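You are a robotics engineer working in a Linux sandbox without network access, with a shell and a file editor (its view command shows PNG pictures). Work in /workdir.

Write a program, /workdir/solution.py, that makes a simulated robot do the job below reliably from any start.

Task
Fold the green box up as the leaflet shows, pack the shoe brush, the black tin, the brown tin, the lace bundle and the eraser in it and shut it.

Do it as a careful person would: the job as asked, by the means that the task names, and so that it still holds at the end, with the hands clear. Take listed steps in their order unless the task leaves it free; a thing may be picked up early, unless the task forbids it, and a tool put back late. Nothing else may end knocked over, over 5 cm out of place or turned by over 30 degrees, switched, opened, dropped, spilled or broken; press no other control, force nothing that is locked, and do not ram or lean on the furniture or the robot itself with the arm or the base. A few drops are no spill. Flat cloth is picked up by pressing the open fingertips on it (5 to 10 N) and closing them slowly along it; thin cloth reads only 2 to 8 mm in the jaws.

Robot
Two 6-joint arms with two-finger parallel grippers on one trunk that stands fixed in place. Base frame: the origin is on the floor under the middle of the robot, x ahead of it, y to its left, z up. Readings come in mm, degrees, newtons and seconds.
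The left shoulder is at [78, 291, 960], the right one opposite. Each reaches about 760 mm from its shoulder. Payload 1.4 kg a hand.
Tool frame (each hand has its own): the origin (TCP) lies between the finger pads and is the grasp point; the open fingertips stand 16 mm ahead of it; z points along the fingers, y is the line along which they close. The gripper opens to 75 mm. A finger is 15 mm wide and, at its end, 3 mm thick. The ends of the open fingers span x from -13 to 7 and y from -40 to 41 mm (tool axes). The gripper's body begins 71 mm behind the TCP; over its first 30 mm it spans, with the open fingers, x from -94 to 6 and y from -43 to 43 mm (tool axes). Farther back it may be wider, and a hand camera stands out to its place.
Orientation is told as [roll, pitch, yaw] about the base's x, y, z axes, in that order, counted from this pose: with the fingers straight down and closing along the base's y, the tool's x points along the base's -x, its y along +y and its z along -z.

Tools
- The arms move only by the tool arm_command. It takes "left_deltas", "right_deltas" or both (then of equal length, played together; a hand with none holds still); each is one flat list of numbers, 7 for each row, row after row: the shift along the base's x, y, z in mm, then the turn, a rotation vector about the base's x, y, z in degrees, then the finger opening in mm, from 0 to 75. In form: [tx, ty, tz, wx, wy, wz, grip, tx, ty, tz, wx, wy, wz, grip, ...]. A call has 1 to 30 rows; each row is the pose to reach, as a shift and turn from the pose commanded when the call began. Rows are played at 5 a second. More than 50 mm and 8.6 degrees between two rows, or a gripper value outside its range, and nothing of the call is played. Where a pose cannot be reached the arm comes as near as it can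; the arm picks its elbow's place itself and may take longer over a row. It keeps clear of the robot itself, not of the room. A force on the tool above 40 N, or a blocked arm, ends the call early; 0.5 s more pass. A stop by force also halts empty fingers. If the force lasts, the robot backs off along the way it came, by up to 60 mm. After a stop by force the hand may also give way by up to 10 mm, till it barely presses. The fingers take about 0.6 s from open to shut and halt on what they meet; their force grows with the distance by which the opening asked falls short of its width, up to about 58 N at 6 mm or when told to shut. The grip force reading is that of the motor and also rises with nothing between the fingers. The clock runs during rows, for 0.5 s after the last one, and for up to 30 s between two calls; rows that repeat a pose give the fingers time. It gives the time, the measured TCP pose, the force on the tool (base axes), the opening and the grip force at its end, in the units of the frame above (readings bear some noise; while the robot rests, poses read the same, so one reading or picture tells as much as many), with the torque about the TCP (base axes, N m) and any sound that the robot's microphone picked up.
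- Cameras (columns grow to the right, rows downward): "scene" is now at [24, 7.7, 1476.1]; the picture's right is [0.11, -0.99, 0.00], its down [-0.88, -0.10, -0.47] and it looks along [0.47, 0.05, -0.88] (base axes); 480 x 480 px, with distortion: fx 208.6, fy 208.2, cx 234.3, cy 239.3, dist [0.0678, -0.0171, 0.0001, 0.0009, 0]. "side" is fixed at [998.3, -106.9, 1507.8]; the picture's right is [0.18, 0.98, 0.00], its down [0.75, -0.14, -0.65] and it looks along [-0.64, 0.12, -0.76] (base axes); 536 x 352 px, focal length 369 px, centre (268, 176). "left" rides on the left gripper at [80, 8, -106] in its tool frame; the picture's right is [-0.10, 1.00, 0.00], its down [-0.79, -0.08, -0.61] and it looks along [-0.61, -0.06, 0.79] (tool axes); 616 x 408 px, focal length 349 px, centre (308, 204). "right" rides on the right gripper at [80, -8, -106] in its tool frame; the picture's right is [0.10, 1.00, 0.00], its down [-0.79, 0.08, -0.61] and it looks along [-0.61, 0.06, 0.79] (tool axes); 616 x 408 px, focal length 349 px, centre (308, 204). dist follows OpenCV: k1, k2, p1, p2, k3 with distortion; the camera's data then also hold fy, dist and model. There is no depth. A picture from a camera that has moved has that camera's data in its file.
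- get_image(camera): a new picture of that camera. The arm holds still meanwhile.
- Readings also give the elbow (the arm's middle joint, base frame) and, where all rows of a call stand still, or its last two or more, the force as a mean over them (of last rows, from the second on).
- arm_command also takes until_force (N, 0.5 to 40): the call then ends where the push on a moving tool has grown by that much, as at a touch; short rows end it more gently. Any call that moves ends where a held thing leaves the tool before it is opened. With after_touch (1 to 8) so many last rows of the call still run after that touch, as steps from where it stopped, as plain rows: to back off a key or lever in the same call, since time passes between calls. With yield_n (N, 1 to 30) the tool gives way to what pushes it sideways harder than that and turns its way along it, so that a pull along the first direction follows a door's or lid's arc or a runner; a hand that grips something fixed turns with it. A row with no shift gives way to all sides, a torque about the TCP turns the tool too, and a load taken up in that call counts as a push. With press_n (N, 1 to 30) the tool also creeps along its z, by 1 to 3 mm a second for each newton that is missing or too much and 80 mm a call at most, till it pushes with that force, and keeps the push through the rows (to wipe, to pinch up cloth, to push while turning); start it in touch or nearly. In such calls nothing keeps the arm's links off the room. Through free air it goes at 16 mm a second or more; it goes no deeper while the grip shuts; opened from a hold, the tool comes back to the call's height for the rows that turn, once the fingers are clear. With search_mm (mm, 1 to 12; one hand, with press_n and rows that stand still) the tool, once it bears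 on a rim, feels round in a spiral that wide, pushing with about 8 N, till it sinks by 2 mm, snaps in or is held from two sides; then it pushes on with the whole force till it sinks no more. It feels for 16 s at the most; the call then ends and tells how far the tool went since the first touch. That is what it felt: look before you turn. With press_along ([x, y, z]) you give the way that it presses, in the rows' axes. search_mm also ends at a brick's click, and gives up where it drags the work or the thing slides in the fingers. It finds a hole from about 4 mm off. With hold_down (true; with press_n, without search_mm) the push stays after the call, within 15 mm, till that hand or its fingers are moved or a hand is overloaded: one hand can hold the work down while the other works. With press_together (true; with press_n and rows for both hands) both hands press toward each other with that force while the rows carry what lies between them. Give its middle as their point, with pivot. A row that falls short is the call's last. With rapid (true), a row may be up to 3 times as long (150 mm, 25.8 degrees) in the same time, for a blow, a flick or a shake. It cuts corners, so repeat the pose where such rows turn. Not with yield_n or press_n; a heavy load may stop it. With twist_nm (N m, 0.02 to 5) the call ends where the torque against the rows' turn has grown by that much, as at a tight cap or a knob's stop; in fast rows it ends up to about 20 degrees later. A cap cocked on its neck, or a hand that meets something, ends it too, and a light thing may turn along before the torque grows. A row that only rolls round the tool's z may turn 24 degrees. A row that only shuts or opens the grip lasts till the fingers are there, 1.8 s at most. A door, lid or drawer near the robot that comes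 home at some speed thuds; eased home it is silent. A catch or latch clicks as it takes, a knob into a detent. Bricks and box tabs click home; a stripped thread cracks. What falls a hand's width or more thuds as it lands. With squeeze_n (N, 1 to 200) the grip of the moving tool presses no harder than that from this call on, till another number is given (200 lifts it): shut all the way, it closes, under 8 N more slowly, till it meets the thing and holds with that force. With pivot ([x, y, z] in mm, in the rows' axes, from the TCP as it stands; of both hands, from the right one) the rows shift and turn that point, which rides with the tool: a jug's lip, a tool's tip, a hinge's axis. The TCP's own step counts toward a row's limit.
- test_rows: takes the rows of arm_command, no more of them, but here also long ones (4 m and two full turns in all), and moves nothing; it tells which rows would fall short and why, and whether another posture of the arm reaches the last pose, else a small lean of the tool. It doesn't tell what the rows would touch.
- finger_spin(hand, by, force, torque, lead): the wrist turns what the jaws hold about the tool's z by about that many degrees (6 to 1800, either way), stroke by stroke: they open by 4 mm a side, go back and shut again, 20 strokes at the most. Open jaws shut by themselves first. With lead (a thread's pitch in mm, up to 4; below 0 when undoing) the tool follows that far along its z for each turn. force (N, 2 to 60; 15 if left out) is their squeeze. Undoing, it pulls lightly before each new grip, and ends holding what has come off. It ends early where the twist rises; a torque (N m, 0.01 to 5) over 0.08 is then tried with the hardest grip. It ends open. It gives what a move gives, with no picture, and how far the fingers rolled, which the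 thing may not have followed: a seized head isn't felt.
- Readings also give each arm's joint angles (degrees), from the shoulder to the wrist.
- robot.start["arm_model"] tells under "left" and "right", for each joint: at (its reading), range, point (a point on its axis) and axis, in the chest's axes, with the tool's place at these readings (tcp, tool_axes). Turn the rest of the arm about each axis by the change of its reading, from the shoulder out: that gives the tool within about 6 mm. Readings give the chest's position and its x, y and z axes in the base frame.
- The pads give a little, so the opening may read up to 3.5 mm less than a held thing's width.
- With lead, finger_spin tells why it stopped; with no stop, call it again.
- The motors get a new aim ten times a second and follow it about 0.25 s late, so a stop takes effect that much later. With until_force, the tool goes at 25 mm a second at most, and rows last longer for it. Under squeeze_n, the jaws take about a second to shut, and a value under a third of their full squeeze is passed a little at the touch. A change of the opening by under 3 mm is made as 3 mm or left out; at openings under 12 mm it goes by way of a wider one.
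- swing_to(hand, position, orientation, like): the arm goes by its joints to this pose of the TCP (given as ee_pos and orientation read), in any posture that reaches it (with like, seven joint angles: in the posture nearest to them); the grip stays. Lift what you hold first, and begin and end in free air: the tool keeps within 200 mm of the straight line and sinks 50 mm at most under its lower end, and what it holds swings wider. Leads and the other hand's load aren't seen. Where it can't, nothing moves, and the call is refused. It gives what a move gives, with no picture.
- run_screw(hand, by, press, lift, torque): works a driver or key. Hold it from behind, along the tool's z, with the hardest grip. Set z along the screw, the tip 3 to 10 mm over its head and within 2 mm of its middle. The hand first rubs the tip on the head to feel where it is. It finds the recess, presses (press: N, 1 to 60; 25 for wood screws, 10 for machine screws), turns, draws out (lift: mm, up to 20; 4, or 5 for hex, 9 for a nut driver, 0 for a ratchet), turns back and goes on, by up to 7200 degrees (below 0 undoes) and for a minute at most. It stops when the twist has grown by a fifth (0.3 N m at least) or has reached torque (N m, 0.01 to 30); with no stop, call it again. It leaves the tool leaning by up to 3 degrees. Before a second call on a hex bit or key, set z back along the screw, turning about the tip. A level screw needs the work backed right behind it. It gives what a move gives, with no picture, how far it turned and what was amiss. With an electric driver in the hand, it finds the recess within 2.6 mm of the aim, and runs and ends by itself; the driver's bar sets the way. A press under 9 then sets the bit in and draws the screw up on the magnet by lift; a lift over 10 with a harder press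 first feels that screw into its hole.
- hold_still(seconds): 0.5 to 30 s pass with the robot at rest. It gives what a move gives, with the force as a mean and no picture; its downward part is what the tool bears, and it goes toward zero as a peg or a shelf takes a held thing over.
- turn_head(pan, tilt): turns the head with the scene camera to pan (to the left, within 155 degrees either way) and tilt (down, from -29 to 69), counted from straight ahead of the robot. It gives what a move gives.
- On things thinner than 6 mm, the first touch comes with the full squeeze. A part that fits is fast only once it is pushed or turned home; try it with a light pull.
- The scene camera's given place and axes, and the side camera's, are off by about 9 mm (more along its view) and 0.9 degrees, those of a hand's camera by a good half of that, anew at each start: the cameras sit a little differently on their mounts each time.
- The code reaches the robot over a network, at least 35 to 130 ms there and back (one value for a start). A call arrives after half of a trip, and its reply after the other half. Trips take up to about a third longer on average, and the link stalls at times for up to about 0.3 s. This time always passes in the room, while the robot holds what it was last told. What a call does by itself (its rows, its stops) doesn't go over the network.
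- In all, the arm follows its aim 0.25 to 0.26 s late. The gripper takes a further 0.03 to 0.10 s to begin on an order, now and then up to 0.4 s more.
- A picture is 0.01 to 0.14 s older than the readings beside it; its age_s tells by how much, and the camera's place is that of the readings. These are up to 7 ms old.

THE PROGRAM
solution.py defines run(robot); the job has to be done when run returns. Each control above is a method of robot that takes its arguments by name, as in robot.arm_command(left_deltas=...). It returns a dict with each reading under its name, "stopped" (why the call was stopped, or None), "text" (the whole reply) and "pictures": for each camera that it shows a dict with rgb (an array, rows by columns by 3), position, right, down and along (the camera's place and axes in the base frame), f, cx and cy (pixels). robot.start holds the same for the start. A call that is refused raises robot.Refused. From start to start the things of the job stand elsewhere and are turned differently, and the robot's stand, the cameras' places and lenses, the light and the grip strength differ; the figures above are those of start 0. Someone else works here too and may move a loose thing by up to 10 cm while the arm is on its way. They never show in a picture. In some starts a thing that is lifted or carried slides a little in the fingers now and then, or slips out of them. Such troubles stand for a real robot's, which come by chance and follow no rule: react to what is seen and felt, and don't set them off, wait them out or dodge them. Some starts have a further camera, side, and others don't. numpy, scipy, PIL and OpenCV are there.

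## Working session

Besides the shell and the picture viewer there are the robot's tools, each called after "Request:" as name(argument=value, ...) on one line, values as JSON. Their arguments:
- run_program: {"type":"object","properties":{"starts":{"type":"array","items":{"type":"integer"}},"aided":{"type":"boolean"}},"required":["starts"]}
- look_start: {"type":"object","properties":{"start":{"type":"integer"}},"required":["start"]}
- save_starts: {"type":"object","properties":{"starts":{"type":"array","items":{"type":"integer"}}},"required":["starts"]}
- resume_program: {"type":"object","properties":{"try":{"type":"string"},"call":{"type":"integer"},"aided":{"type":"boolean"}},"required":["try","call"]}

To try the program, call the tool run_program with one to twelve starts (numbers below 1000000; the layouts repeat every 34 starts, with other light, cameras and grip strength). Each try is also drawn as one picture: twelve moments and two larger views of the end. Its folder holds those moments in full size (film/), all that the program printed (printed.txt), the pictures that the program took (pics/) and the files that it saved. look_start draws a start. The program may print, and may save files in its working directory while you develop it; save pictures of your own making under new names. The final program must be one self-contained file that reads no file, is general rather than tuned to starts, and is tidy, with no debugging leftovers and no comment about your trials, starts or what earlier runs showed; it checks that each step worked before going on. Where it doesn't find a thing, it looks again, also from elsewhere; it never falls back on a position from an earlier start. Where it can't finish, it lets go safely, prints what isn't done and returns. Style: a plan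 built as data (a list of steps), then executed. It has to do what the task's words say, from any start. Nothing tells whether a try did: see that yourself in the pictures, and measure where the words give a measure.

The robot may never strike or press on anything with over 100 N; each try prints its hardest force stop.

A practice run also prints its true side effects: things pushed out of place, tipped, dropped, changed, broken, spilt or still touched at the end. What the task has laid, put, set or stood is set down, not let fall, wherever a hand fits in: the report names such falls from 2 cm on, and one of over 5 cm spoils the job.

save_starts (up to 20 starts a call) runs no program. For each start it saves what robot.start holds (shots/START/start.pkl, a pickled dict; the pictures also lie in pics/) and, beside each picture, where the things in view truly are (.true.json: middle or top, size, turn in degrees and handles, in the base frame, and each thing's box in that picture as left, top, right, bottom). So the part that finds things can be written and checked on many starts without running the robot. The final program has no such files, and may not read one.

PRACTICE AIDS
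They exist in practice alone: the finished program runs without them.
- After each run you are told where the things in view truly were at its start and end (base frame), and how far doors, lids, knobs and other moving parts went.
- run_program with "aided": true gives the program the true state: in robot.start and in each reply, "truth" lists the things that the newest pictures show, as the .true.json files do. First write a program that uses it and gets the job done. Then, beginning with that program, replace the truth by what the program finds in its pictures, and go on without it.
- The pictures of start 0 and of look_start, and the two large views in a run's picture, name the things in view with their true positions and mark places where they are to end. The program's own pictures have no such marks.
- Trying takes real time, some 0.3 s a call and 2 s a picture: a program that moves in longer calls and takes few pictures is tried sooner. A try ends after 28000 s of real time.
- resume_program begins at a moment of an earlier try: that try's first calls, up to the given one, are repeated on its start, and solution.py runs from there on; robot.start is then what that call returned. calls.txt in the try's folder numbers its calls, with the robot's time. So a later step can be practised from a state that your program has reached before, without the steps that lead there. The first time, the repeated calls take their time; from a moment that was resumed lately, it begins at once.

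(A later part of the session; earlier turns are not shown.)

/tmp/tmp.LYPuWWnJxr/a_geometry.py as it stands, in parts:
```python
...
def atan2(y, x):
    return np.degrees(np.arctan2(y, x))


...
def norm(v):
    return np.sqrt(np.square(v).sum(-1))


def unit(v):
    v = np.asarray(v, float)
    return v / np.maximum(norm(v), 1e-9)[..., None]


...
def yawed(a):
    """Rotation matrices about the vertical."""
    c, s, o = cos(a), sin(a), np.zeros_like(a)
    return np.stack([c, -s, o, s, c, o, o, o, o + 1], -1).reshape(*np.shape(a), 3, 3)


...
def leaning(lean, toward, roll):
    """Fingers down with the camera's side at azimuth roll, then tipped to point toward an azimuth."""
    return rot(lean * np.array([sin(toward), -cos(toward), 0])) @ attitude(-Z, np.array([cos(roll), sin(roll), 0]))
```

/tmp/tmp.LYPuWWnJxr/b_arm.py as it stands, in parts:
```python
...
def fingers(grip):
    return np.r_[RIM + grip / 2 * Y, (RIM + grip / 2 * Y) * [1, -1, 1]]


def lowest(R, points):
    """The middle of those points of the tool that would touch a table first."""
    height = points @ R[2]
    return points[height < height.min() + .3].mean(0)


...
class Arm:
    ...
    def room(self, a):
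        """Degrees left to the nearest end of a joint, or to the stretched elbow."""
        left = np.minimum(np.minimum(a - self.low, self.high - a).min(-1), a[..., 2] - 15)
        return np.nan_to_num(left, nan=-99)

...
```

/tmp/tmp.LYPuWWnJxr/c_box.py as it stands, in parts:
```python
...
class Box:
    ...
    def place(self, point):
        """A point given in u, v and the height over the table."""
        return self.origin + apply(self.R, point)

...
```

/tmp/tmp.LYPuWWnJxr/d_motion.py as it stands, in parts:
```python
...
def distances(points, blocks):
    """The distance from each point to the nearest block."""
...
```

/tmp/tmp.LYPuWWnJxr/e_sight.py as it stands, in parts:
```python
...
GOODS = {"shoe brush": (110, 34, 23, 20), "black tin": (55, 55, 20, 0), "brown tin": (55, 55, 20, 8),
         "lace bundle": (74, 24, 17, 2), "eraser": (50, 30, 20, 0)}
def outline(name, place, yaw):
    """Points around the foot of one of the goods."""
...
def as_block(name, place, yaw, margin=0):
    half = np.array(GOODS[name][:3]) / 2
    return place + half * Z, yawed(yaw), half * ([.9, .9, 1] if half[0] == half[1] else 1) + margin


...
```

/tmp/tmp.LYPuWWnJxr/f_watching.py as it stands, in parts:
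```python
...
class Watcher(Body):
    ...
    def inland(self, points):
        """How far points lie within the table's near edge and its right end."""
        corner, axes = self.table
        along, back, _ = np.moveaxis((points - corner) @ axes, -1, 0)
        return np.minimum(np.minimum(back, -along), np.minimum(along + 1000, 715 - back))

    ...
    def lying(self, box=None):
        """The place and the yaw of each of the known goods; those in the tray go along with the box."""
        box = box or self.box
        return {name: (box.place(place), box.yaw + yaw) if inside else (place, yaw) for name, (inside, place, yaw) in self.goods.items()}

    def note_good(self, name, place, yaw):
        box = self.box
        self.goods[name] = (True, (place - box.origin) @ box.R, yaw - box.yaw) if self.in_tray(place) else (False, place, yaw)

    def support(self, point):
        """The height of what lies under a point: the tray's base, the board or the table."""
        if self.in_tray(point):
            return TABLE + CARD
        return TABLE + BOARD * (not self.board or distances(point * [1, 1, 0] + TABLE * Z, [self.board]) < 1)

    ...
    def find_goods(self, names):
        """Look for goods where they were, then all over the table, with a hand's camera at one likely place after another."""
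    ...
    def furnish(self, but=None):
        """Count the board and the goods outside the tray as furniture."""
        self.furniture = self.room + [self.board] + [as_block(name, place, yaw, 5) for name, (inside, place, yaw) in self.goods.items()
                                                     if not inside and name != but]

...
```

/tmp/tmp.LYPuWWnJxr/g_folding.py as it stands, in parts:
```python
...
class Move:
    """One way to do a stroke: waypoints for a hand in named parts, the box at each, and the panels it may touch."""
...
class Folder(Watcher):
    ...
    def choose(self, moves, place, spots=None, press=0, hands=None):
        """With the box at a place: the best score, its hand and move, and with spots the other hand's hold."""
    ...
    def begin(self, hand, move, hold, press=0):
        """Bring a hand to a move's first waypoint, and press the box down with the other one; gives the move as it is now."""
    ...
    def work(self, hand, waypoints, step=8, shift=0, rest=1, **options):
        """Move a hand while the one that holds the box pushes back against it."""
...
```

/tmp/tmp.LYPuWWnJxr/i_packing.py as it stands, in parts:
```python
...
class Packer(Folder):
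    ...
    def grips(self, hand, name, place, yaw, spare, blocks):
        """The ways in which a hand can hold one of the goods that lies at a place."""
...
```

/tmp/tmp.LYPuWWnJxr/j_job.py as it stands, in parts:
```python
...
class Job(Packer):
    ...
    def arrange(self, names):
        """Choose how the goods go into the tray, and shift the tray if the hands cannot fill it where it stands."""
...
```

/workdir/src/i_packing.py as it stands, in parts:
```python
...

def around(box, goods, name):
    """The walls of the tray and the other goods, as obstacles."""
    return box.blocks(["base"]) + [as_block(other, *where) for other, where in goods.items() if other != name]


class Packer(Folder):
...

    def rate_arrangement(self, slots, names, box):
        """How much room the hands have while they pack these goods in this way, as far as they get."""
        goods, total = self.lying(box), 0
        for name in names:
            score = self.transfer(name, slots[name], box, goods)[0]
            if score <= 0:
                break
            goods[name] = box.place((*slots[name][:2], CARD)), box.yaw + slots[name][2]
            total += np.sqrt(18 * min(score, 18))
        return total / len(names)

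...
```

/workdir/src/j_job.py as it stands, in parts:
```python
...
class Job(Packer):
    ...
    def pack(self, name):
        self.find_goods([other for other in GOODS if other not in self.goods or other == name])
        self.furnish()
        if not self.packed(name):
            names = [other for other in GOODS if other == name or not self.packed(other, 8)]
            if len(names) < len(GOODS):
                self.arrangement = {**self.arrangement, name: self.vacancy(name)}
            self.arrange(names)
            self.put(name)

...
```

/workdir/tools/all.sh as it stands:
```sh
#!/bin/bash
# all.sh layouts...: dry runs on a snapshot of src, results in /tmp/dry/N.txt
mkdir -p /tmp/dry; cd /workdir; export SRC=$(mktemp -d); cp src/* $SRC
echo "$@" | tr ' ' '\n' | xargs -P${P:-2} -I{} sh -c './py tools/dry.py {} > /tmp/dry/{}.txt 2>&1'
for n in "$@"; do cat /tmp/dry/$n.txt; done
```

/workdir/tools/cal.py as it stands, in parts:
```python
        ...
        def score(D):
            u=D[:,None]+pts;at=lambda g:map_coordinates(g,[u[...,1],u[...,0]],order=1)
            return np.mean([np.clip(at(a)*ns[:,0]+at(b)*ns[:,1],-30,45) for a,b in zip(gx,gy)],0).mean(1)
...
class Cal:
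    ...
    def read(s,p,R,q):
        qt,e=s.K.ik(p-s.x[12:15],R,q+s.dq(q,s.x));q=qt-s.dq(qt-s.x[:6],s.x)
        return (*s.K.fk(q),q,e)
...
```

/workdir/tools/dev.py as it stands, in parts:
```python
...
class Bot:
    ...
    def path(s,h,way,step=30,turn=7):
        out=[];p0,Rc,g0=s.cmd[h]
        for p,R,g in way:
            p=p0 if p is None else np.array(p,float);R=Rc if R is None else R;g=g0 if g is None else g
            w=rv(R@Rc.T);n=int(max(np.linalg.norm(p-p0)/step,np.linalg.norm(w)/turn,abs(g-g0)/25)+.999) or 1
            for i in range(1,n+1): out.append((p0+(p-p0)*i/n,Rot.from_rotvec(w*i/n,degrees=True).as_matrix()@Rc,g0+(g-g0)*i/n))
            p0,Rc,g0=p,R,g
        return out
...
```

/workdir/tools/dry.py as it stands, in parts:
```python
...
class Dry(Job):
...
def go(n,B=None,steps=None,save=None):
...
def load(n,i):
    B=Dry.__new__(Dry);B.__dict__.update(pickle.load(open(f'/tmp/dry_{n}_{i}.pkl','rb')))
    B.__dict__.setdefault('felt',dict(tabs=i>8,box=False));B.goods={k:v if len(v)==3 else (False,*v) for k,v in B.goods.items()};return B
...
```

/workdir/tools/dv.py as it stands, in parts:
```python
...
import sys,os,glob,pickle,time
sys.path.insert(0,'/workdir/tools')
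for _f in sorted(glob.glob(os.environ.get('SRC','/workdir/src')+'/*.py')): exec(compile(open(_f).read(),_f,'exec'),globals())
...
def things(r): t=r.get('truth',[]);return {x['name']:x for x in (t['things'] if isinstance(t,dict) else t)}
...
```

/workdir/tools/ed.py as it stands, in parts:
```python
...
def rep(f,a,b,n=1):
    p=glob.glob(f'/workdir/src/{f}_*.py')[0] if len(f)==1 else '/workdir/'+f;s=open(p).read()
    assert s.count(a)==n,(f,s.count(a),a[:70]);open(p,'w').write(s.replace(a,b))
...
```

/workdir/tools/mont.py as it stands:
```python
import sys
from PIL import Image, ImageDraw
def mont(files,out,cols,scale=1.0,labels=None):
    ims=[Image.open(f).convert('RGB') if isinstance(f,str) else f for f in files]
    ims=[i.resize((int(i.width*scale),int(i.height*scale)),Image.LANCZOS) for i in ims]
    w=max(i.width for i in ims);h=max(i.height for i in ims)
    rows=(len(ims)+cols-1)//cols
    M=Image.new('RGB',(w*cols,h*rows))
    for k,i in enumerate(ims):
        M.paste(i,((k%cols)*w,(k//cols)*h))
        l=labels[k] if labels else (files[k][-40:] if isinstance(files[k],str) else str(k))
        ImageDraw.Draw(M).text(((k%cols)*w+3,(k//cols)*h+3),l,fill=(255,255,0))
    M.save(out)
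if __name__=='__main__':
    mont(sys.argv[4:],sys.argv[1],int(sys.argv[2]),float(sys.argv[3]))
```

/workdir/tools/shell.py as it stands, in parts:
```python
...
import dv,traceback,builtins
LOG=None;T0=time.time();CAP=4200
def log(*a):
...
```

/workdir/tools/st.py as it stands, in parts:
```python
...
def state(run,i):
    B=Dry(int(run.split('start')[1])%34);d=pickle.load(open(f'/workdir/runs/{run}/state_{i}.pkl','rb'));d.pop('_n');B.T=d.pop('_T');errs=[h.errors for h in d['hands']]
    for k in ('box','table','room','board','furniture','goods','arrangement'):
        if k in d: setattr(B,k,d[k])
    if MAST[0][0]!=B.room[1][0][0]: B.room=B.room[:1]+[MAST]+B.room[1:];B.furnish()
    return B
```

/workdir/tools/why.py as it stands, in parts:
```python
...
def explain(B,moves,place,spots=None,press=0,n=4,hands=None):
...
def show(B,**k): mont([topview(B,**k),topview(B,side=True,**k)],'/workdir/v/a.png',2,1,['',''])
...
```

```bash
cd /workdir; grep -n "PRESSES\b" src/b_arm.py; grep -n "def lowest" -A6 src/b_arm.py; grep -n "def room" -A8 src/b_arm.py; grep -n "^GOODS" -A4 src/e_sight.py; cat tools/ed.py
cat > /tmp/e1.py <<'E'
import sys;sys.path.insert(0,'/workdir/tools')
from ed import *
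rep('i','''def around(box, goods, name):
    """The walls of the tray and the other goods, as obstacles."""
    return box.blocks(["base"]) + [as_block(other, *where) for other, where in goods.items() if other != name]
''','''def neighbours(goods, name):
    return [as_block(other, *where) for other, where in goods.items() if other != name]


def around(box, goods, name):
    """The walls of the tray and the other goods, as obstacles."""
    return box.blocks(["base"]) + neighbours(goods, name)


@stroke
def drawing(box, start, end, lean, toward, roll):
    """Shut fingers press on top of a thing and draw it along."""
    R, pull, move = leaning(lean, toward, toward + roll), 2.5 * unit(end - start) - 6 * Z, Move([], norm(end - start) / 30)
    for part, p, force in (("near", start + 35 * Z, 0 * Z), ("draw", start + 4 * Z, 0 * Z), ("draw", start, -6 * Z), ("draw", start, pull),
                           ("draw", end, pull), ("away", end, 0 * Z), ("away", end + 35 * Z, 0 * Z)):
        move.add(part, box, p, R, 0, force, lowest(R, fingers(0)))
    return move
''')
rep('i','''    def rate_arrangement(self''','''    def handiness(self, name, place):
        """How much room the hands have to take one of the goods at a place, if the box is out of their way."""
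        goods = self.lying()
        return max(self.grips(hand, name, place, goods[name][1], 18, neighbours(goods, name)).score.max(initial=0) for hand in self.hands)

    def draw_near(self, name):
        """Draw one of the goods to a place where it is easier to take, if it lies too far or too near other things."""
        (inside, place, yaw), room = self.goods[name], self.handiness(name, self.lying()[name][0])
        if inside or room > max(9 - 4 * self.tried[name, "drawn"], 0):
            return
        self.furnish(but=name)
        blocks, top = self.furniture + self.box.blocks(), place + GOODS[name][2] * Z

        def free(shift):
            return distances(outline(name, top + shift, yaw) - 3 * Z, blocks).min()

        shifts = [size * yawed(a)[:, 0] for size in (40, 70, 100) for a in range(0, 360, 20)]
        shifts = [shift for shift in shifts if self.support(place + shift + 20 * unit(shift)) == self.support(place)
                  and self.inland(place + shift) > 40 and min(free(t * shift) for t in (.3, .6, 1)) > min(free(0) - 1, 3)]
        merits = np.array([min(self.handiness(name, place + shift), 24) - norm(shift) / 20 for shift in shifts])
        start = top - GOODS[name][1] / 6 * unit(place * [1, 1, 0])
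        moves = [drawing(self.box, start, start + shifts[i], lean, atan2(place[1] - y, place[0]) + off, roll)
                 for i in np.argsort(-merits)[:3] if merits[i] > room for lean in (20, 45, 58, 66)
                 for y in (-290, 290) for off in (-8, 8) for roll in range(0, 360, 45)]
        hand, move = self.choose(moves, self.box.where)[1:3]
        self.tried[name, "drawn"] += 1
        if move:
            self.begin(hand, move, None)
            self.work(hand, move.parts["draw"], 7, rest=3)
            self.work(hand, move.parts["away"], 12)
            self.note_good(name, place + move.arguments[1] - start, yaw)
            self.find_goods([name])
        self.furnish()

    def rate_arrangement(self''')
rep('j','''            self.arrange(names)
''','''            self.draw_near(name)
            self.arrange(names)
''')
E
./py /tmp/e1.py
cat > tools/t.py <<'E'
from why import *
for n in range(34):
    B=Dry(n);out=[]
    for name in GOODS:
        out.append(round(B.handiness(name,B.lying()[name][0])));del B.goods[name]
        B.goods[name]=(False,np.array([-500,0,749.]),0)
    print(n,out,end='; ')
B=load(16,16);go(16,B,range(16,21))
E
time ./py tools/t.py
```

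```text
42:PRESSES = np.array([leaning(lean, toward, roll) for lean in (0, 15, 28, 40, 52)
44:PRESS_TIPS = np.array([lowest(R, fingers(0)) for R in PRESSES])
36:def lowest(R, points):
37-    """The middle of those points of the tool that would touch a table first."""
38-    height = points @ R[2]
39-    return points[height < height.min() + .3].mean(0)
40-
41-
42-PRESSES = np.array([leaning(lean, toward, roll) for lean in (0, 15, 28, 40, 52)
150:    def room(self, a):
151-        """Degrees left to the nearest end of a joint, or to the stretched elbow."""
152-        left = np.minimum(np.minimum(a - self.low, self.high - a).min(-1), a[..., 2] - 15)
153-        return np.nan_to_num(left, nan=-99)
154-
155-    def slack(self, a, aim):
156-        """How many mm farther the command could lie off the arm before the arm counts as blocked."""
157-        return np.minimum(140 - norm(self.chain(aim)[0] - self.chain(a - self.misreading(a))[0]),
158-                          6 * (14.4 - abs(aim - a + self.misreading(a)).max(-1)))
379:GOODS = {"shoe brush": (110, 34, 23, 20), "black tin": (55, 55, 20, 0), "brown tin": (55, 55, 20, 8),
380-         "lace bundle": (74, 24, 17, 2), "eraser": (50, 30, 20, 0)}
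381-
382-
383-def outline(name, place, yaw):
"""exact replacements in src files"""
import glob
def rep(f,a,b,n=1):
    p=glob.glob(f'/workdir/src/{f}_*.py')[0] if len(f)==1 else '/workdir/'+f;s=open(p).read()
    assert s.count(a)==n,(f,s.count(a),a[:70]);open(p,'w').write(s.replace(a,b))
def cut(f,a,b,new=''):
    """replace from the start of a up to (not including) b"""
    p=glob.glob(f'/workdir/src/{f}_*.py')[0] if len(f)==1 else '/workdir/'+f;s=open(p).read()
    assert s.count(a)==1,(f,s.count(a),a[:70]);i=s.index(a);j=s.index(b,i+1) if b else len(s);open(p,'w').write(s[:i]+new+s[j:]);return s[i:j]
0 [26, 27, 12, 30, 27]; 1 [26, 27, 17, 30, 30]; 2 [26, 27, 26, 30, 30]; 3 [27, 27, 14, 29, 29]; 4 [24, 26, 3, 30, 28]; 5 [30, 29, 28, 30, 30]; 6 [29, 28, 27, 30, 30]; 7 [28, 28, 28, 30, 30]; 8 [29, 30, 30, 28, 30]; 9 [28, 28, 26, 30, 30]; 10 [27, 0, 14, 30, 30]; 11 [27, 27, 11, 29, 30]; 12 [28, 28, 27, 30, 30]; 13 [28, 28, 26, 30, 30]; 14 [30, 30, 29, 30, 30]; 15 [28, 28, 24, 30, 29]; 16 [26, 0, 0, 28, 28]; 17 [22, 8, 11, 30, 30]; 18 [28, 28, 30, 16, 28]; 19 [27, 27, 4, 28, 28]; 20 [28, 28, 27, 30, 30]; 21 [26, 26, 20, 30, 30]; 22 [27, 28, 17, 30, 27]; 23 [27, 27, 16, 30, 30]; 24 [28, 30, 30, 27, 28]; 25 [29, 28, 27, 30, 29]; 26 [28, 30, 30, 24, 28]; 27 [28, 28, 26, 29, 28]; 28 [27, 27, 14, 29, 29]; 29 [29, 29, 21, 30, 30]; 30 [30, 28, 28, 30, 30]; 31 [27, 28, 25, 30, 30]; 32 [28, 28, 24, 30, 28]; 33 [28, 28, 27, 30, 28]; 16: l11 l23/42 | 17: l15 l22/56 | 18: >-15,-31,-14 l30 l20/28 | 19: r15/29 | 20: >18,-25,33 l30 r20 | cpu 27 rows 4221 MB 224
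real	0m58.330s
user	0m58.038s
sys	0m0.343s
```

```bash
cd /workdir; cat /tmp/dry/7.txt; P=2 tools/all.sh 10 19
```

```text
7) 0: l30 | 1: l25 | 2: >38,1,11 l30 l30 | 3: r16 | 4: l14 l27 | 5: r29 | 6: l19 | 7: >13,63,10 r30 r23 | 8: >-21,-74,3 l30 r20 | 9: >136,11,0 l30 r23 | 10: l17 | 11: >-162,-4,90 l27 r21 | 12: r20 >-18,-8,-19 l30 r18 | 13: >-4,-2,-13 l30 r20 r10 | 14: >12,-39,19 l30 r26 | 15: r6/10 | 16: l29/35 | 17: r24/35 | 18: r5/29 | 19: r19/7 | 20: >11,-55,17 l30 r20 | cpu 92 rows 3946 MB 254
10) 0: >-60,-58,-18 r30 | 1: >4,10,6 l17 | 2: >44,16,22 l30 l18 | 3: r16 | 4: >-39,7,-11 l30 r30 | 5: r24 r19 | 6: l19 | 7: r19 | 8: >64,-31,14 l30 r19 | 9: >53,-51,-5 r30 l13 | 10: >-37,70,0 r30 -0 !s find no room to work >7,-65,-8 l30 l10 (55)| 11: l17 | 12: >5,96,-108 r30 l11 l30 r20 >14,-5,-35 l30 r18 | 13: >-13,1,-29 l30 r20 >-3,-18,-7 l30 r18 | 14: >6,115,46 l16 r20 | 15: r19/16 | 16: ! to pack the black tin ! to pack the black tin FAIL the hands find no room to pack the black tin [ 298.  158. -141.] cpu 199 rows 3644 MB 310
19) 0: l30 | 1: l29 | 2: l26 | 3: r16 | 4: >-81,-102,-31 l30 r30 | 5: >35,15,28 l30 r30 | 6: l26 | 7: r26 | 8: r17 | 9: >22,-88,-44 l30 l27 | 10: l27 | 11: l19 | 12: >7,0,24 r30 l20 l14 | 13: >42,13,-28 l30 l20 l17 | 14: >43,31,77 l28 r25 | 15: l23/36 | 16: l25/35 | 17: l14 l7/56 | 18: r12/10 | 19: r16/29 | 20: >-88,104,-57 l30 l25 | cpu 72 rows 3831 MB 258
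```

```bash
cd /workdir; cat > tools/t.py <<'E'
from why import *
B=load(10,16);B.furnish()
name='black tin';place,yaw=B.lying()[name];print(B.lying(),B.room[2])
top=place+20*Z;B.furnish(but=name)
print([round(float(distances(outline(name,top,yaw)-3*Z,[b]).min())) for b in B.furniture])
for size in (40,70,100): print([round(B.handiness(name,place+size*yawed(a)[:,0])) for a in range(0,360,20)])
oc=B.choose
def ch(moves,*a):
    print(len(moves),{tuple((m.arguments[1]-m.arguments[0]).round()) for m in moves});explain(B,moves,B.box.where,n=3);return oc(moves,*a)
B.choose=ch;B.draw_near(name)
show(B)
E
./py tools/t.py; ls shots/10/pics; grep -n "def find_leaflet" -A32 src/e_sight.py
```

```text
{'shoe brush': (array([293.3, 200.2, 743. ]), np.float64(-141.01379314564085)), 'black tin': (array([592.,  10., 749.]), -44.0), 'brown tin': (array([657., -52., 749.]), -44.0), 'lace bundle': (array([ 461., -135.,  749.]), -44.0), 'eraser': (array([ 532., -202.,  749.]), 46.0)} (array([551.8, 213. , 845.5]), array([[ 0.6,  0.7,  0.4],
       [-0.8,  0.5,  0.3],
       [ 0. , -0.5,  0.9]]), array([212.,  60., 150.]))
[403, 593, 0, 480, 46, 331, 524, 258, 17, 33, 151, 157]
[0, 0, 0, 0, 0, 0, 0, 0, 0, 0, 1, 7, 12, 7, 0, 0, 0, 0]
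[0, 0, 0, 0, 0, 0, 0, 0, 1, 15, 23, 26, 27, 26, 5, 0, 0, 0]
[0, 0, 0, 0, 0, 0, 0, 0, 15, 28, 29, 29, 29, 28, 26, 15, 3, 0]
384 {(np.float64(-35.0), np.float64(-61.0), np.float64(0.0)), (np.float64(-54.0), np.float64(-45.0), np.float64(0.0)), (np.float64(-12.0), np.float64(-69.0), np.float64(0.0))}
l [array([582.8,   9.8, 769. ]), array([547.8, -50.8, 769. ]), 66, np.float64(18.873920311829885), 135] -15 furn=-12 fit=28 J5 ball 2 
l [array([582.8,   9.8, 769. ]), array([529.2, -35.1, 769. ]), 66, np.float64(18.873920311829885), 135] -15 furn=-12 fit=28 J5 ball 2 
r [array([582.8,   9.8, 769. ]), array([547.8, -50.8, 769. ]), 66, np.float64(18.873920311829885), 135] -15 give=20 furn=-12 fit=28 J4 ball 2 
000_left.json
000_left.png
000_left.true.json
000_right.json
000_right.png
000_right.true.json
000_scene.json
000_scene.png
000_scene.true.json
000_side.json
000_side.png
000_side.true.json
366:def find_leaflet(picture, corner, axes):
367-    """The place and the axes of the middle of the leaflet's foot."""
368-    r, g, b = picture.colours
369-    near = corner + axes @ [-500, 400, 0]
370-    white, wood = (from_above(picture, 2 * layer - 1, grid(near, 360, 4))
371-                   for layer in (ramp(r - b, .25, .12) * ramp(g, -.1, .1), woodiness(picture)))
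372-    foot = band((-210, 0), (210, 0), 30)
373-    x, y, yaw = match([(wood, band((-240, -22), (240, -22), 60), 1), (white, foot, 1), (wood, foot, -1)],
374-                      near, 4, atan2(axes[1, 0], axes[0, 0]) + np.arange(-21, 22, 3.))[1]
375-    return np.array([x, y, TABLE]), yawed(yaw)
376-
377-
378-# The length, width and height of each of the goods, and the height from which on it shows its colour.
379-GOODS = {"shoe brush": (110, 34, 23, 20), "black tin": (55, 55, 20, 0), "brown tin": (55, 55, 20, 8),
380-         "lace bundle": (74, 24, 17, 2), "eraser": (50, 30, 20, 0)}
381-
382-
383-def outline(name, place, yaw):
384-    """Points around the foot of one of the goods."""
385-    length, width = GOODS[name][:2]
386-    turns = np.arange(0, 360, 30.)
387-    points = np.c_[cos(turns), sin(turns), 0 * turns]
388-    if length != width:
389-        points = np.clip(2 * points, -1, 1)
390-    return place + points * [length / 2, width / 2, 0] @ yawed(yaw).T
391-
392-
393-def as_block(name, place, yaw, margin=0):
394-    half = np.array(GOODS[name][:3]) / 2
395-    return place + half * Z, yawed(yaw), half * ([.9, .9, 1] if half[0] == half[1] else 1) + margin
396-
397-
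398-def likeness(picture, name, near):
```

View /workdir/v/a.png

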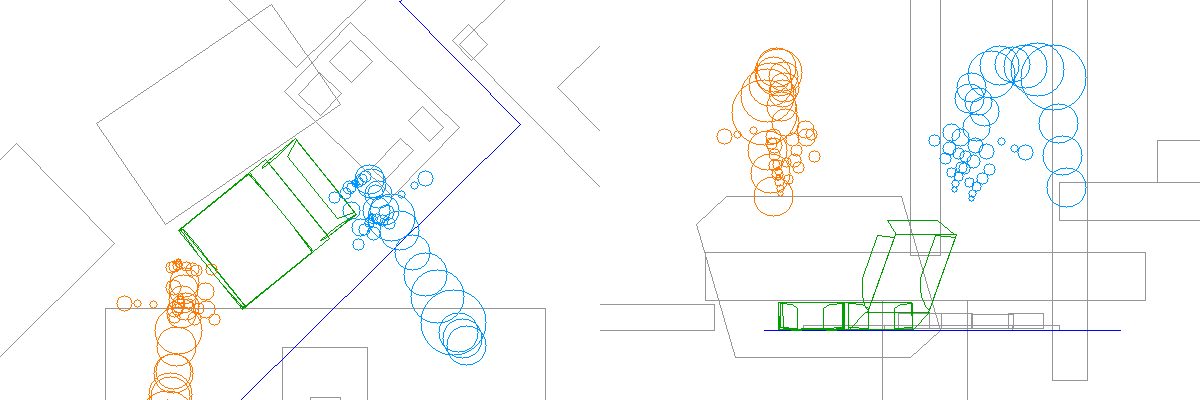

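```bash
cd /workdir; cat tools/st.py; cat > tools/t.py <<'E'
from why import *
from st import state
import glob
for d in sorted(glob.glob('runs/08[23]_start*')):
    n=int(d.split('start')[1]);B=state(d[5:],0);D=Dry(n)
    f=lambda B:(B.room[2][0][:2].round(),round(atan2(B.room[2][1][1,0],B.room[2][1][0,0])))
    g=lambda B:round(min(distances(outline(k,*v)+10*Z,[B.room[2]]).min() for k,v in B.lying().items()))
    print(n,f(B),f(D),g(B),g(D),[round(B.handiness(k,v[0])) for k,v in B.lying().items()])
E
./py tools/t.py
```

```text
"""a saved state of a simulator run as a dry job"""
from why import *
def state(run,i):
    B=Dry(int(run.split('start')[1])%34);d=pickle.load(open(f'/workdir/runs/{run}/state_{i}.pkl','rb'));d.pop('_n');B.T=d.pop('_T');errs=[h.errors for h in d['hands']]
    for k in ('box','table','room','board','furniture','goods','arrangement'):
        if k in d: setattr(B,k,d[k])
    if MAST[0][0]!=B.room[1][0][0]: B.room=B.room[:1]+[MAST]+B.room[1:];B.furnish()
    return B
0 (array([635., 392.]), -47) (array([663., 514.]), -25) 97 285 [27, 28, 19, 30, 28]
10 (array([582., 372.]), -45) (array([552., 213.]), -56) 105 0 [27, 28, 25, 30, 30]
12 (array([637., 311.]), -50) (array([570., 388.]), -47) 118 187 [28, 28, 26, 30, 30]
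14 (array([ 812., -108.]), -92) (array([1095.,   64.]), -88) 135 468 [30, 30, 29, 30, 30]
17 (array([597., 303.]), -45) (array([575., 282.]), -47) 118 89 [24, 27, 17, 30, 30]
2 (array([580., 376.]), -42) (array([588., 372.]), -42) 114 107 [27, 27, 19, 30, 30]
20 (array([571., 374.]), -42) (array([561., 367.]), -42) 132 118 [28, 28, 25, 30, 30]
24 (array([573., 451.]), -42) (array([576., 443.]), -41) 96 99 [28, 30, 23, 28, 30]
29 (array([533., 464.]), -45) (array([535., 469.]), -45) 86 87 [29, 29, 20, 30, 30]
5 (array([528., 345.]), -45) (array([520., 341.]), -44) 100 94 [30, 29, 28, 30, 30]
7 (array([532., 371.]), -51) (array([416., 510.]), -51) 124 285 [28, 28, 28, 30, 30]
8 (array([546., 482.]), -50) (array([551., 482.]), -48) 117 120 [29, 30, 30, 28, 30]
0 (array([636., 391.]), -47) (array([663., 514.]), -25) 97 285 [27, 28, 19, 30, 28]
14 (array([ 812., -104.]), -92) (array([1095.,   64.]), -88) 140 468 [30, 30, 29, 30, 30]
20 (array([571., 374.]), -42) (array([561., 367.]), -42) 132 118 [28, 28, 27, 30, 30]
24 (array([569., 454.]), -42) (array([576., 443.]), -41) 94 99 [28, 30, 18, 28, 30]
26 (array([574., 357.]), -50) (array([526., 415.]), -50) 105 149 [29, 30, 30, 24, 28]
29 (array([533., 464.]), -45) (array([535., 469.]), -45) 84 87 [29, 29, 19, 30, 30]
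30 (array([550., 378.]), -47) (array([540., 370.]), -47) 148 138 [30, 28, 28, 30, 30]
33 (array([559., 378.]), -38) (array([561., 369.]), -38) 160 143 [29, 28, 27, 30, 28]
5 (array([528., 345.]), -45) (array([520., 341.]), -44) 99 94 [30, 29, 28, 30, 30]
6 (array([528., 500.]), -41) (array([402., 596.]), -41) 179 283 [29, 28, 27, 30, 30]
7 (array([532., 371.]), -51) (array([416., 510.]), -51) 123 285 [28, 28, 27, 30, 30]
8 (array([546., 482.]), -50) (array([551., 482.]), -48) 117 120 [29, 30, 30, 28, 30]
```

```bash
cd /workdir; cat > tools/build.sh <<'E'
#!/bin/bash
# build.sh: the self-contained solution.py
cd /workdir; ./py - <<'P'
import glob
head='"""Folds the green box as its leaflet shows, packs the five goods into it and shuts it."""\n'
open('solution.py','w').write(head+'\n\n'.join(open(f).read() for f in sorted(glob.glob('src/*.py'))))
P
./py -c "import solution;print('ok',len(open('solution.py').read()))"
E
chmod +x tools/build.sh; cp solution.py tools/devsol.txt; tools/build.sh; cp tools/devsol.txt solution.py; sed -i 's/CAP=4200/CAP=4500/' tools/shell.py; cat solution.py; cat tools/dv.py; du -sh runs; df -h /workdir | tail -1
```

```text
ok 148927
import sys;sys.path.insert(0,'/workdir/tools')
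from shell import *
def run(robot): main(robot,peek=(20,))
"""development shell: loads src/*"""
import sys,os,glob,pickle,time
sys.path.insert(0,'/workdir/tools')
for _f in sorted(glob.glob(os.environ.get('SRC','/workdir/src')+'/*.py')): exec(compile(open(_f).read(),_f,'exec'),globals())
np.set_printoptions(precision=1,suppress=True,linewidth=200)
TN={'left side':'left','right side':'right','front wall':'front','wall top':'top','inner wall':'inner','back wall':'back','left lid wing':'left wing','right lid wing':'right wing','lid flap':'tuck','tuck flap':'tuck','tuck':'tuck'}
def things(r): t=r.get('truth',[]);return {x['name']:x for x in (t['things'] if isinstance(t,dict) else t)}
def short(n): return n if ' ' not in n else ''.join(w[0] for w in n.split())
5.5G	runs
/dev/vda        252G   10G   72G  13% /
```

Request:
run_program(starts=[118,121,107,108,109,122,126,128,102,129,115,135], aided=true)

```text
start 118: the program ran to its end; ended at 1510 s after 717 calls; force stops 0; side effects: none; picture: runs/084_start118/film.png
truly, at the start (base frame, mm): green box middle [375.0, 206.0, 741.0], turned 68.0 degrees; shoe brush middle [632.0, -10.0, 760.0], turned -47.0 degrees; green box inside top [374.0, 206.0, 743.0], turned 68.0 degrees; black tin middle [670.0, 88.0, 759.0], turned -47.0 degrees; brown tin middle [732.0, 23.0, 759.0], turned -47.0 degrees; lace bundle middle [532.0, -50.0, 758.0], turned -47.0 degrees; eraser middle [599.0, -121.0, 759.0], turned -47.0 degrees; green box left side middle [327.0, 87.0, 741.0], turned to 0.0 degrees (shut 90.0, open 0.0); green box left back ear middle [218.0, 131.0, 741.0], turned to 0.0 degrees (shut 90.0, open 0.0); green box back wall middle [266.0, 250.0, 741.0], turned to -0.0 degrees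 (shut 90.0, open 0.0); green box left front ear middle [436.0, 43.0, 741.0], turned to -0.0 degrees (shut 90.0, open 0.0); green box front wall middle [485.0, 161.0, 741.0], turned to -0.0 degrees (shut 90.0, open 0.0); green box left lid wing middle [114.0, 185.0, 741.0], turned to 0.0 degrees (shut 90.0, open 0.0); yellow left-foot shoe last middle [501.0, -627.0, 1074.0], turned 141.0 degrees; green box lid middle [161.0, 292.0, 741.0], turned to 0.0 degrees (shut 90.0, open 0.0); green box wall top middle [513.0, 150.0, 741.0], turned to -0.0 degrees (shut 90.0, open 0.0)
truly, at the end (base frame, mm): green box middle [492.0, 231.0, 741.0], turned 10.0 degrees; shoe brush middle [475.0, 197.0, 754.0], turned 9.0 degrees; green box inside top [491.0, 233.0, 743.0], turned 10.0 degrees; black tin middle [427.0, 258.0, 753.0], turned -39.0 degrees; brown tin middle [495.0, 269.0, 753.0], turned -14.0 degrees; lace bundle middle [551.0, 287.0, 752.0], turned -79.0 degrees; eraser middle [553.0, 206.0, 753.0], turned 6.0 degrees; green box left back ear middle [406.0, 306.0, 768.0], turned to 89.5 degrees (shut 90.0, open 0.0); yellow left-foot shoe last middle [501.0, -627.0, 1074.0], turned 141.0 degrees; yellow duster middle [334.0, 701.0, 756.0], its own corners [[372.0, 807.0, 741.0], [433.0, 709.0, 741.0], [413.0, 637.0, 771.0], [252.0, 625.0, 741.0]], 36% lying open; green box back wall middle [476.0, 323.0, 768.0], turned to 87.6 degrees (shut 90.0, open 0.0); green box left lid wing middle [397.0, 219.0, 775.0], turned to 93.8 degrees (shut 90.0, open 0.0); yellow right-foot shoe last middle [593.0, -536.0, 1074.0], turned 144.0 degrees; green box left side middle [391.0, 214.0, 768.0], turned to 89.6 degrees (shut 90.0, open 0.0); box leaflet middle [587.0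, 489.0, 873.0], turned -41.0 degrees; green box lid middle [490.0, 238.0, 796.0], turned to 91.6 degrees (shut 90.0, open 0.0)
truly, parts that move: green box left side turns from 90 (shut) to 0 (open) degrees: 0 at the start, 0 to 147.8 on the way, 89.6 at the end; green box left back ear turns from 90 (shut) to 0 (open) degrees: 0 at the start, -31.8 to 148.4 on the way, 89.5 at the end; green box back wall turns from 90 (shut) to 0 (open) degrees: -0 at the start, -1.3 to 87.6 on the way, 87.6 at the end; green box left front ear turns from 90 (shut) to 0 (open) degrees: -0 at the start, -31.9 to 145.8 on the way, 89.6 at the end; green box front wall turns from 90 (shut) to 0 (open) degrees: -0 at the start, -0 to 90.5 on the way, 89.5 at the end; green box left lid wing turns from 90 (shut) to 0 (open) degrees: 0 at the start, -2.1 to 158.8 on the way, 93.8 at the end; green box lid turns from 90 (shut) to 0 (open) degrees: 0 at the start, -1.2 to 91.8 on the way, 91.6 at the end; green box wall top turns from 90 (shut) to 0 (open) degrees: -0 at the start, -0 to 98.4 on the way, 88.7 at the end
finished t=1510 real=3070

start 121: the program ran to its end; ended at 1618 s after 818 calls; force stops 0; side effects: none; picture: runs/084_start121/film.png
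truly, at the start (base frame, mm): green box middle [373.0, 213.0, 741.0], turned 41.0 degrees; shoe brush middle [633.0, -10.0, 760.0], turned -34.0 degrees; green box inside top [372.0, 214.0, 743.0], turned 41.0 degrees; black tin middle [649.0, 94.0, 759.0], turned -34.0 degrees; brown tin middle [723.0, 43.0, 759.0], turned -34.0 degrees; lace bundle middle [544.0, -71.0, 758.0], turned -34.0 degrees; eraser middle [625.0, -126.0, 759.0], turned -34.0 degrees; green box back wall middle [295.0, 301.0, 741.0], turned to -0.0 degrees (shut 90.0, open 0.0); green box left side middle [277.0, 128.0, 741.0], turned to 0.0 degrees (shut 90.0, open 0.0); green box left back ear middle [199.0, 216.0, 741.0], turned to 0.0 degrees (shut 90.0, open 0.0); green box front wall middle [451.0, 124.0, 741.0], turned to -0.0 degrees (shut 90.0, open 0.0); green box right side middle [469.0, 297.0, 741.0], turned to 0.0 degrees (shut 90.0, open 0.0); green box wall top middle [471.0, 102.0, 741.0], turned to -0.0 degrees (shut 90.0, open 0.0); green box left front ear middle [355.0, 40.0, 741.0], turned to -0.0 degrees (shut 90.0, open 0.0); green box right back ear middle [391.0, 385.0, 741.0], turned to 0.0 degrees (shut 90.0, open 0.0); green box inner wall middle [491.0, 80.0, 741.0], turned to -0.0 degrees (shut 90.0, open 0.0)
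truly, at the end (base frame, mm): green box middle [378.0, 153.0, 741.0], turned 20.0 degrees; shoe brush middle [412.0, 131.0, 754.0], turned -160.0 degrees; green box inside top [378.0, 155.0, 743.0], turned 20.0 degrees; black tin middle [417.0, 210.0, 753.0], turned -13.0 degrees; brown tin middle [349.0, 185.0, 753.0], turned -6.0 degrees; lace bundle middle [299.0, 168.0, 752.0], turned 110.0 degrees; eraser middle [329.0, 97.0, 753.0], turned 20.0 degrees; green box back wall middle [346.0, 240.0, 768.0], turned to 87.6 degrees (shut 90.0, open 0.0); green box left back ear middle [280.0, 211.0, 768.0], turned to 89.5 degrees (shut 90.0, open 0.0); yellow duster middle [370.0, 666.0, 756.0], its own corners [[408.0, 771.0, 741.0], [469.0, 673.0, 741.0], [448.0, 602.0, 771.0], [288.0, 590.0, 741.0]], 36% lying open; green box right back ear middle [415.0, 262.0, 768.0], turned to 89.5 degrees (shut 90.0, open 0.0); green box lid middle [376.0, 160.0, 795.0], turned to 91.9 degrees (shut 90.0, open 0.0); red flannel middle [186.0, 760.0, 758.0], its own corners [[110.0, 757.0, 741.0], [207.0, 703.0, 741.0], [314.0, 782.0, 741.0], [147.0, 878.0, 741.0]], 35% lying open; green box left lid wing middle [287.0, 124.0, 775.0], turned to 93.8 degrees (shut 90.0, open 0.0); yellow left-foot shoe last middle [536.0, -663.0, 1074.0], turned 141.0 degrees; green box left side middle [283.0, 118.0, 768.0], turned to 90.5 degrees (shut 90.0, open 0.0)
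truly, parts that move: green box back wall turns from 90 (shut) to 0 (open) degrees: -0 at the start, -1 to 87.6 on the way, 87.6 at the end; green box left side turns from 90 (shut) to 0 (open) degrees: 0 at the start, 0 to 148.4 on the way, 90.5 at the end; green box left back ear turns from 90 (shut) to 0 (open) degrees: 0 at the start, -34.1 to 146.5 on the way, 89.5 at the end; green box front wall turns from 90 (shut) to 0 (open) degrees: -0 at the start, -0 to 90.6 on the way, 89.5 at the end; green box right side turns from 90 (shut) to 0 (open) degrees: 0 at the start, 0 to 147.4 on the way, 89.2 at the end; green box wall top turns from 90 (shut) to 0 (open) degrees: -0 at the start, -0 to 98.5 on the way, 89.8 at the end; green box left front ear turns from 90 (shut) to 0 (open) degrees: -0 at the start, -34.2 to 145.7 on the way, 89.6 at the end; green box right back ear turns from 90 (shut) to 0 (open) degrees: 0 at the start, -30.2 to 145.8 on the way, 89.5 at the end
finished t=1618 real=3357

start 107: the program ran to its end; ended at 1702 s after 791 calls; force stops 0; side effects: kit block is still touched; picture: runs/084_start107/film.png
truly, at the start (base frame, mm): green box middle [291.0, 162.0, 741.0], turned 47.0 degrees; shoe brush middle [493.0, -93.0, 760.0], turned -44.0 degrees; green box inside top [290.0, 163.0, 743.0], turned 47.0 degrees; black tin middle [527.0, 7.0, 759.0], turned -44.0 degrees; brown tin middle [592.0, -56.0, 759.0], turned -44.0 degrees; lace bundle middle [395.0, -137.0, 758.0], turned -44.0 degrees; eraser middle [466.0, -205.0, 759.0], turned -44.0 degrees; green box front wall middle [379.0, 82.0, 741.0], turned to -0.0 degrees (shut 90.0, open 0.0); green box right side middle [378.0, 256.0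, 741.0], turned to 0.0 degrees (shut 90.0, open 0.0); green box right front ear middle [465.0, 177.0, 741.0], turned to -0.0 degrees (shut 90.0, open 0.0); green box wall top middle [401.0, 62.0, 741.0], turned to -0.0 degrees (shut 90.0, open 0.0); box leaflet middle [504.0, 326.0, 873.0], turned -44.0 degrees; green box inner wall middle [422.0, 42.0, 741.0], turned to -0.0 degrees (shut 90.0, open 0.0); green box back wall middle [204.0, 242.0, 741.0], turned to -0.0 degrees (shut 90.0, open 0.0); green box left side middle [205.0, 67.0, 741.0], turned to 0.0 degrees (shut 90.0, open 0.0); green box left front ear middle [292.0, -12.0, 741.0], turned to -0.0 degrees (shut 90.0, open 0.0)
truly, at the end (base frame, mm): green box middle [341.0, 93.0, 741.0], turned -1.0 degrees; shoe brush middle [362.0, 56.0, 754.0], turned 0.0 degrees; green box inside top [341.0, 94.0, 743.0], turned -1.0 degrees; black tin middle [390.0, 128.0, 753.0], turned 48.0 degrees; brown tin middle [329.0, 126.0, 753.0], turned -32.0 degrees; lace bundle middle [272.0, 133.0, 752.0], turned 89.0 degrees; eraser middle [275.0, 60.0, 841.0], turned -1.0 degrees; green box left side middle [240.0, 94.0, 768.0], turned to 91.3 degrees (shut 90.0, open 0.0); green box left front ear middle [268.0, 5.0, 767.0], turned to 89.6 degrees (shut 90.0, open 0.0); green box wall top middle [340.0, 4.0, 795.0], turned to 90.1 degrees (shut 90.0, open 0.0); green box inner wall middle [340.0, 8.0, 768.0], turned to 89.2 degrees (shut 90.0, open 0.0); green box front wall middle [340.0, 1.0, 768.0], turned to 89.5 degrees (shut 90.0, open 0.0); green box left back ear middle [270.0, 181.0, 767.0], turned to 92.0 degrees (shut 90.0, open 0.0); green box right front ear middle [412.0, 3.0, 768.0], turned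 to 89.6 degrees (shut 90.0, open 0.0); green box left lid wing middle [247.0, 248.0, 862.0], turned to 93.4 degrees (shut 90.0, open 0.0); green box lid flap middle [343.0, 286.0, 946.0], turned to 65.2 degrees (shut 90.0, open 0.0)
truly, parts that move: green box front wall turns from 90 (shut) to 0 (open) degrees: -0 at the start, -0 to 90.6 on the way, 89.5 at the end; green box right side turns from 90 (shut) to 0 (open) degrees: 0 at the start, 0 to 155.7 on the way, 90.1 at the end; green box right front ear turns from 90 (shut) to 0 (open) degrees: -0 at the start, -59.1 to 145.8 on the way, 89.6 at the end; green box wall top turns from 90 (shut) to 0 (open) degrees: -0 at the start, -0.1 to 98.5 on the way, 90.1 at the end; green box inner wall turns from 90 (shut) to 0 (open) degrees: -0 at the start, -0 to 110.8 on the way, 89.2 at the end; green box back wall turns from 90 (shut) to 0 (open) degrees: -0 at the start, -1.2 to 79.5 on the way, 34.6 at the end; green box left side turns from 90 (shut) to 0 (open) degrees: 0 at the start, 0 to 148.3 on the way, 91.3 at the end; green box left front ear turns from 90 (shut) to 0 (open) degrees: -0 at the start, -34.2 to 146.7 on the way, 89.6 at the end
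crash at 19 t=1702 real=4500

start 108: the program ran to its end; ended at 64 s after 32 calls; force stops 0; side effects: none; picture: runs/084_start108/film.png
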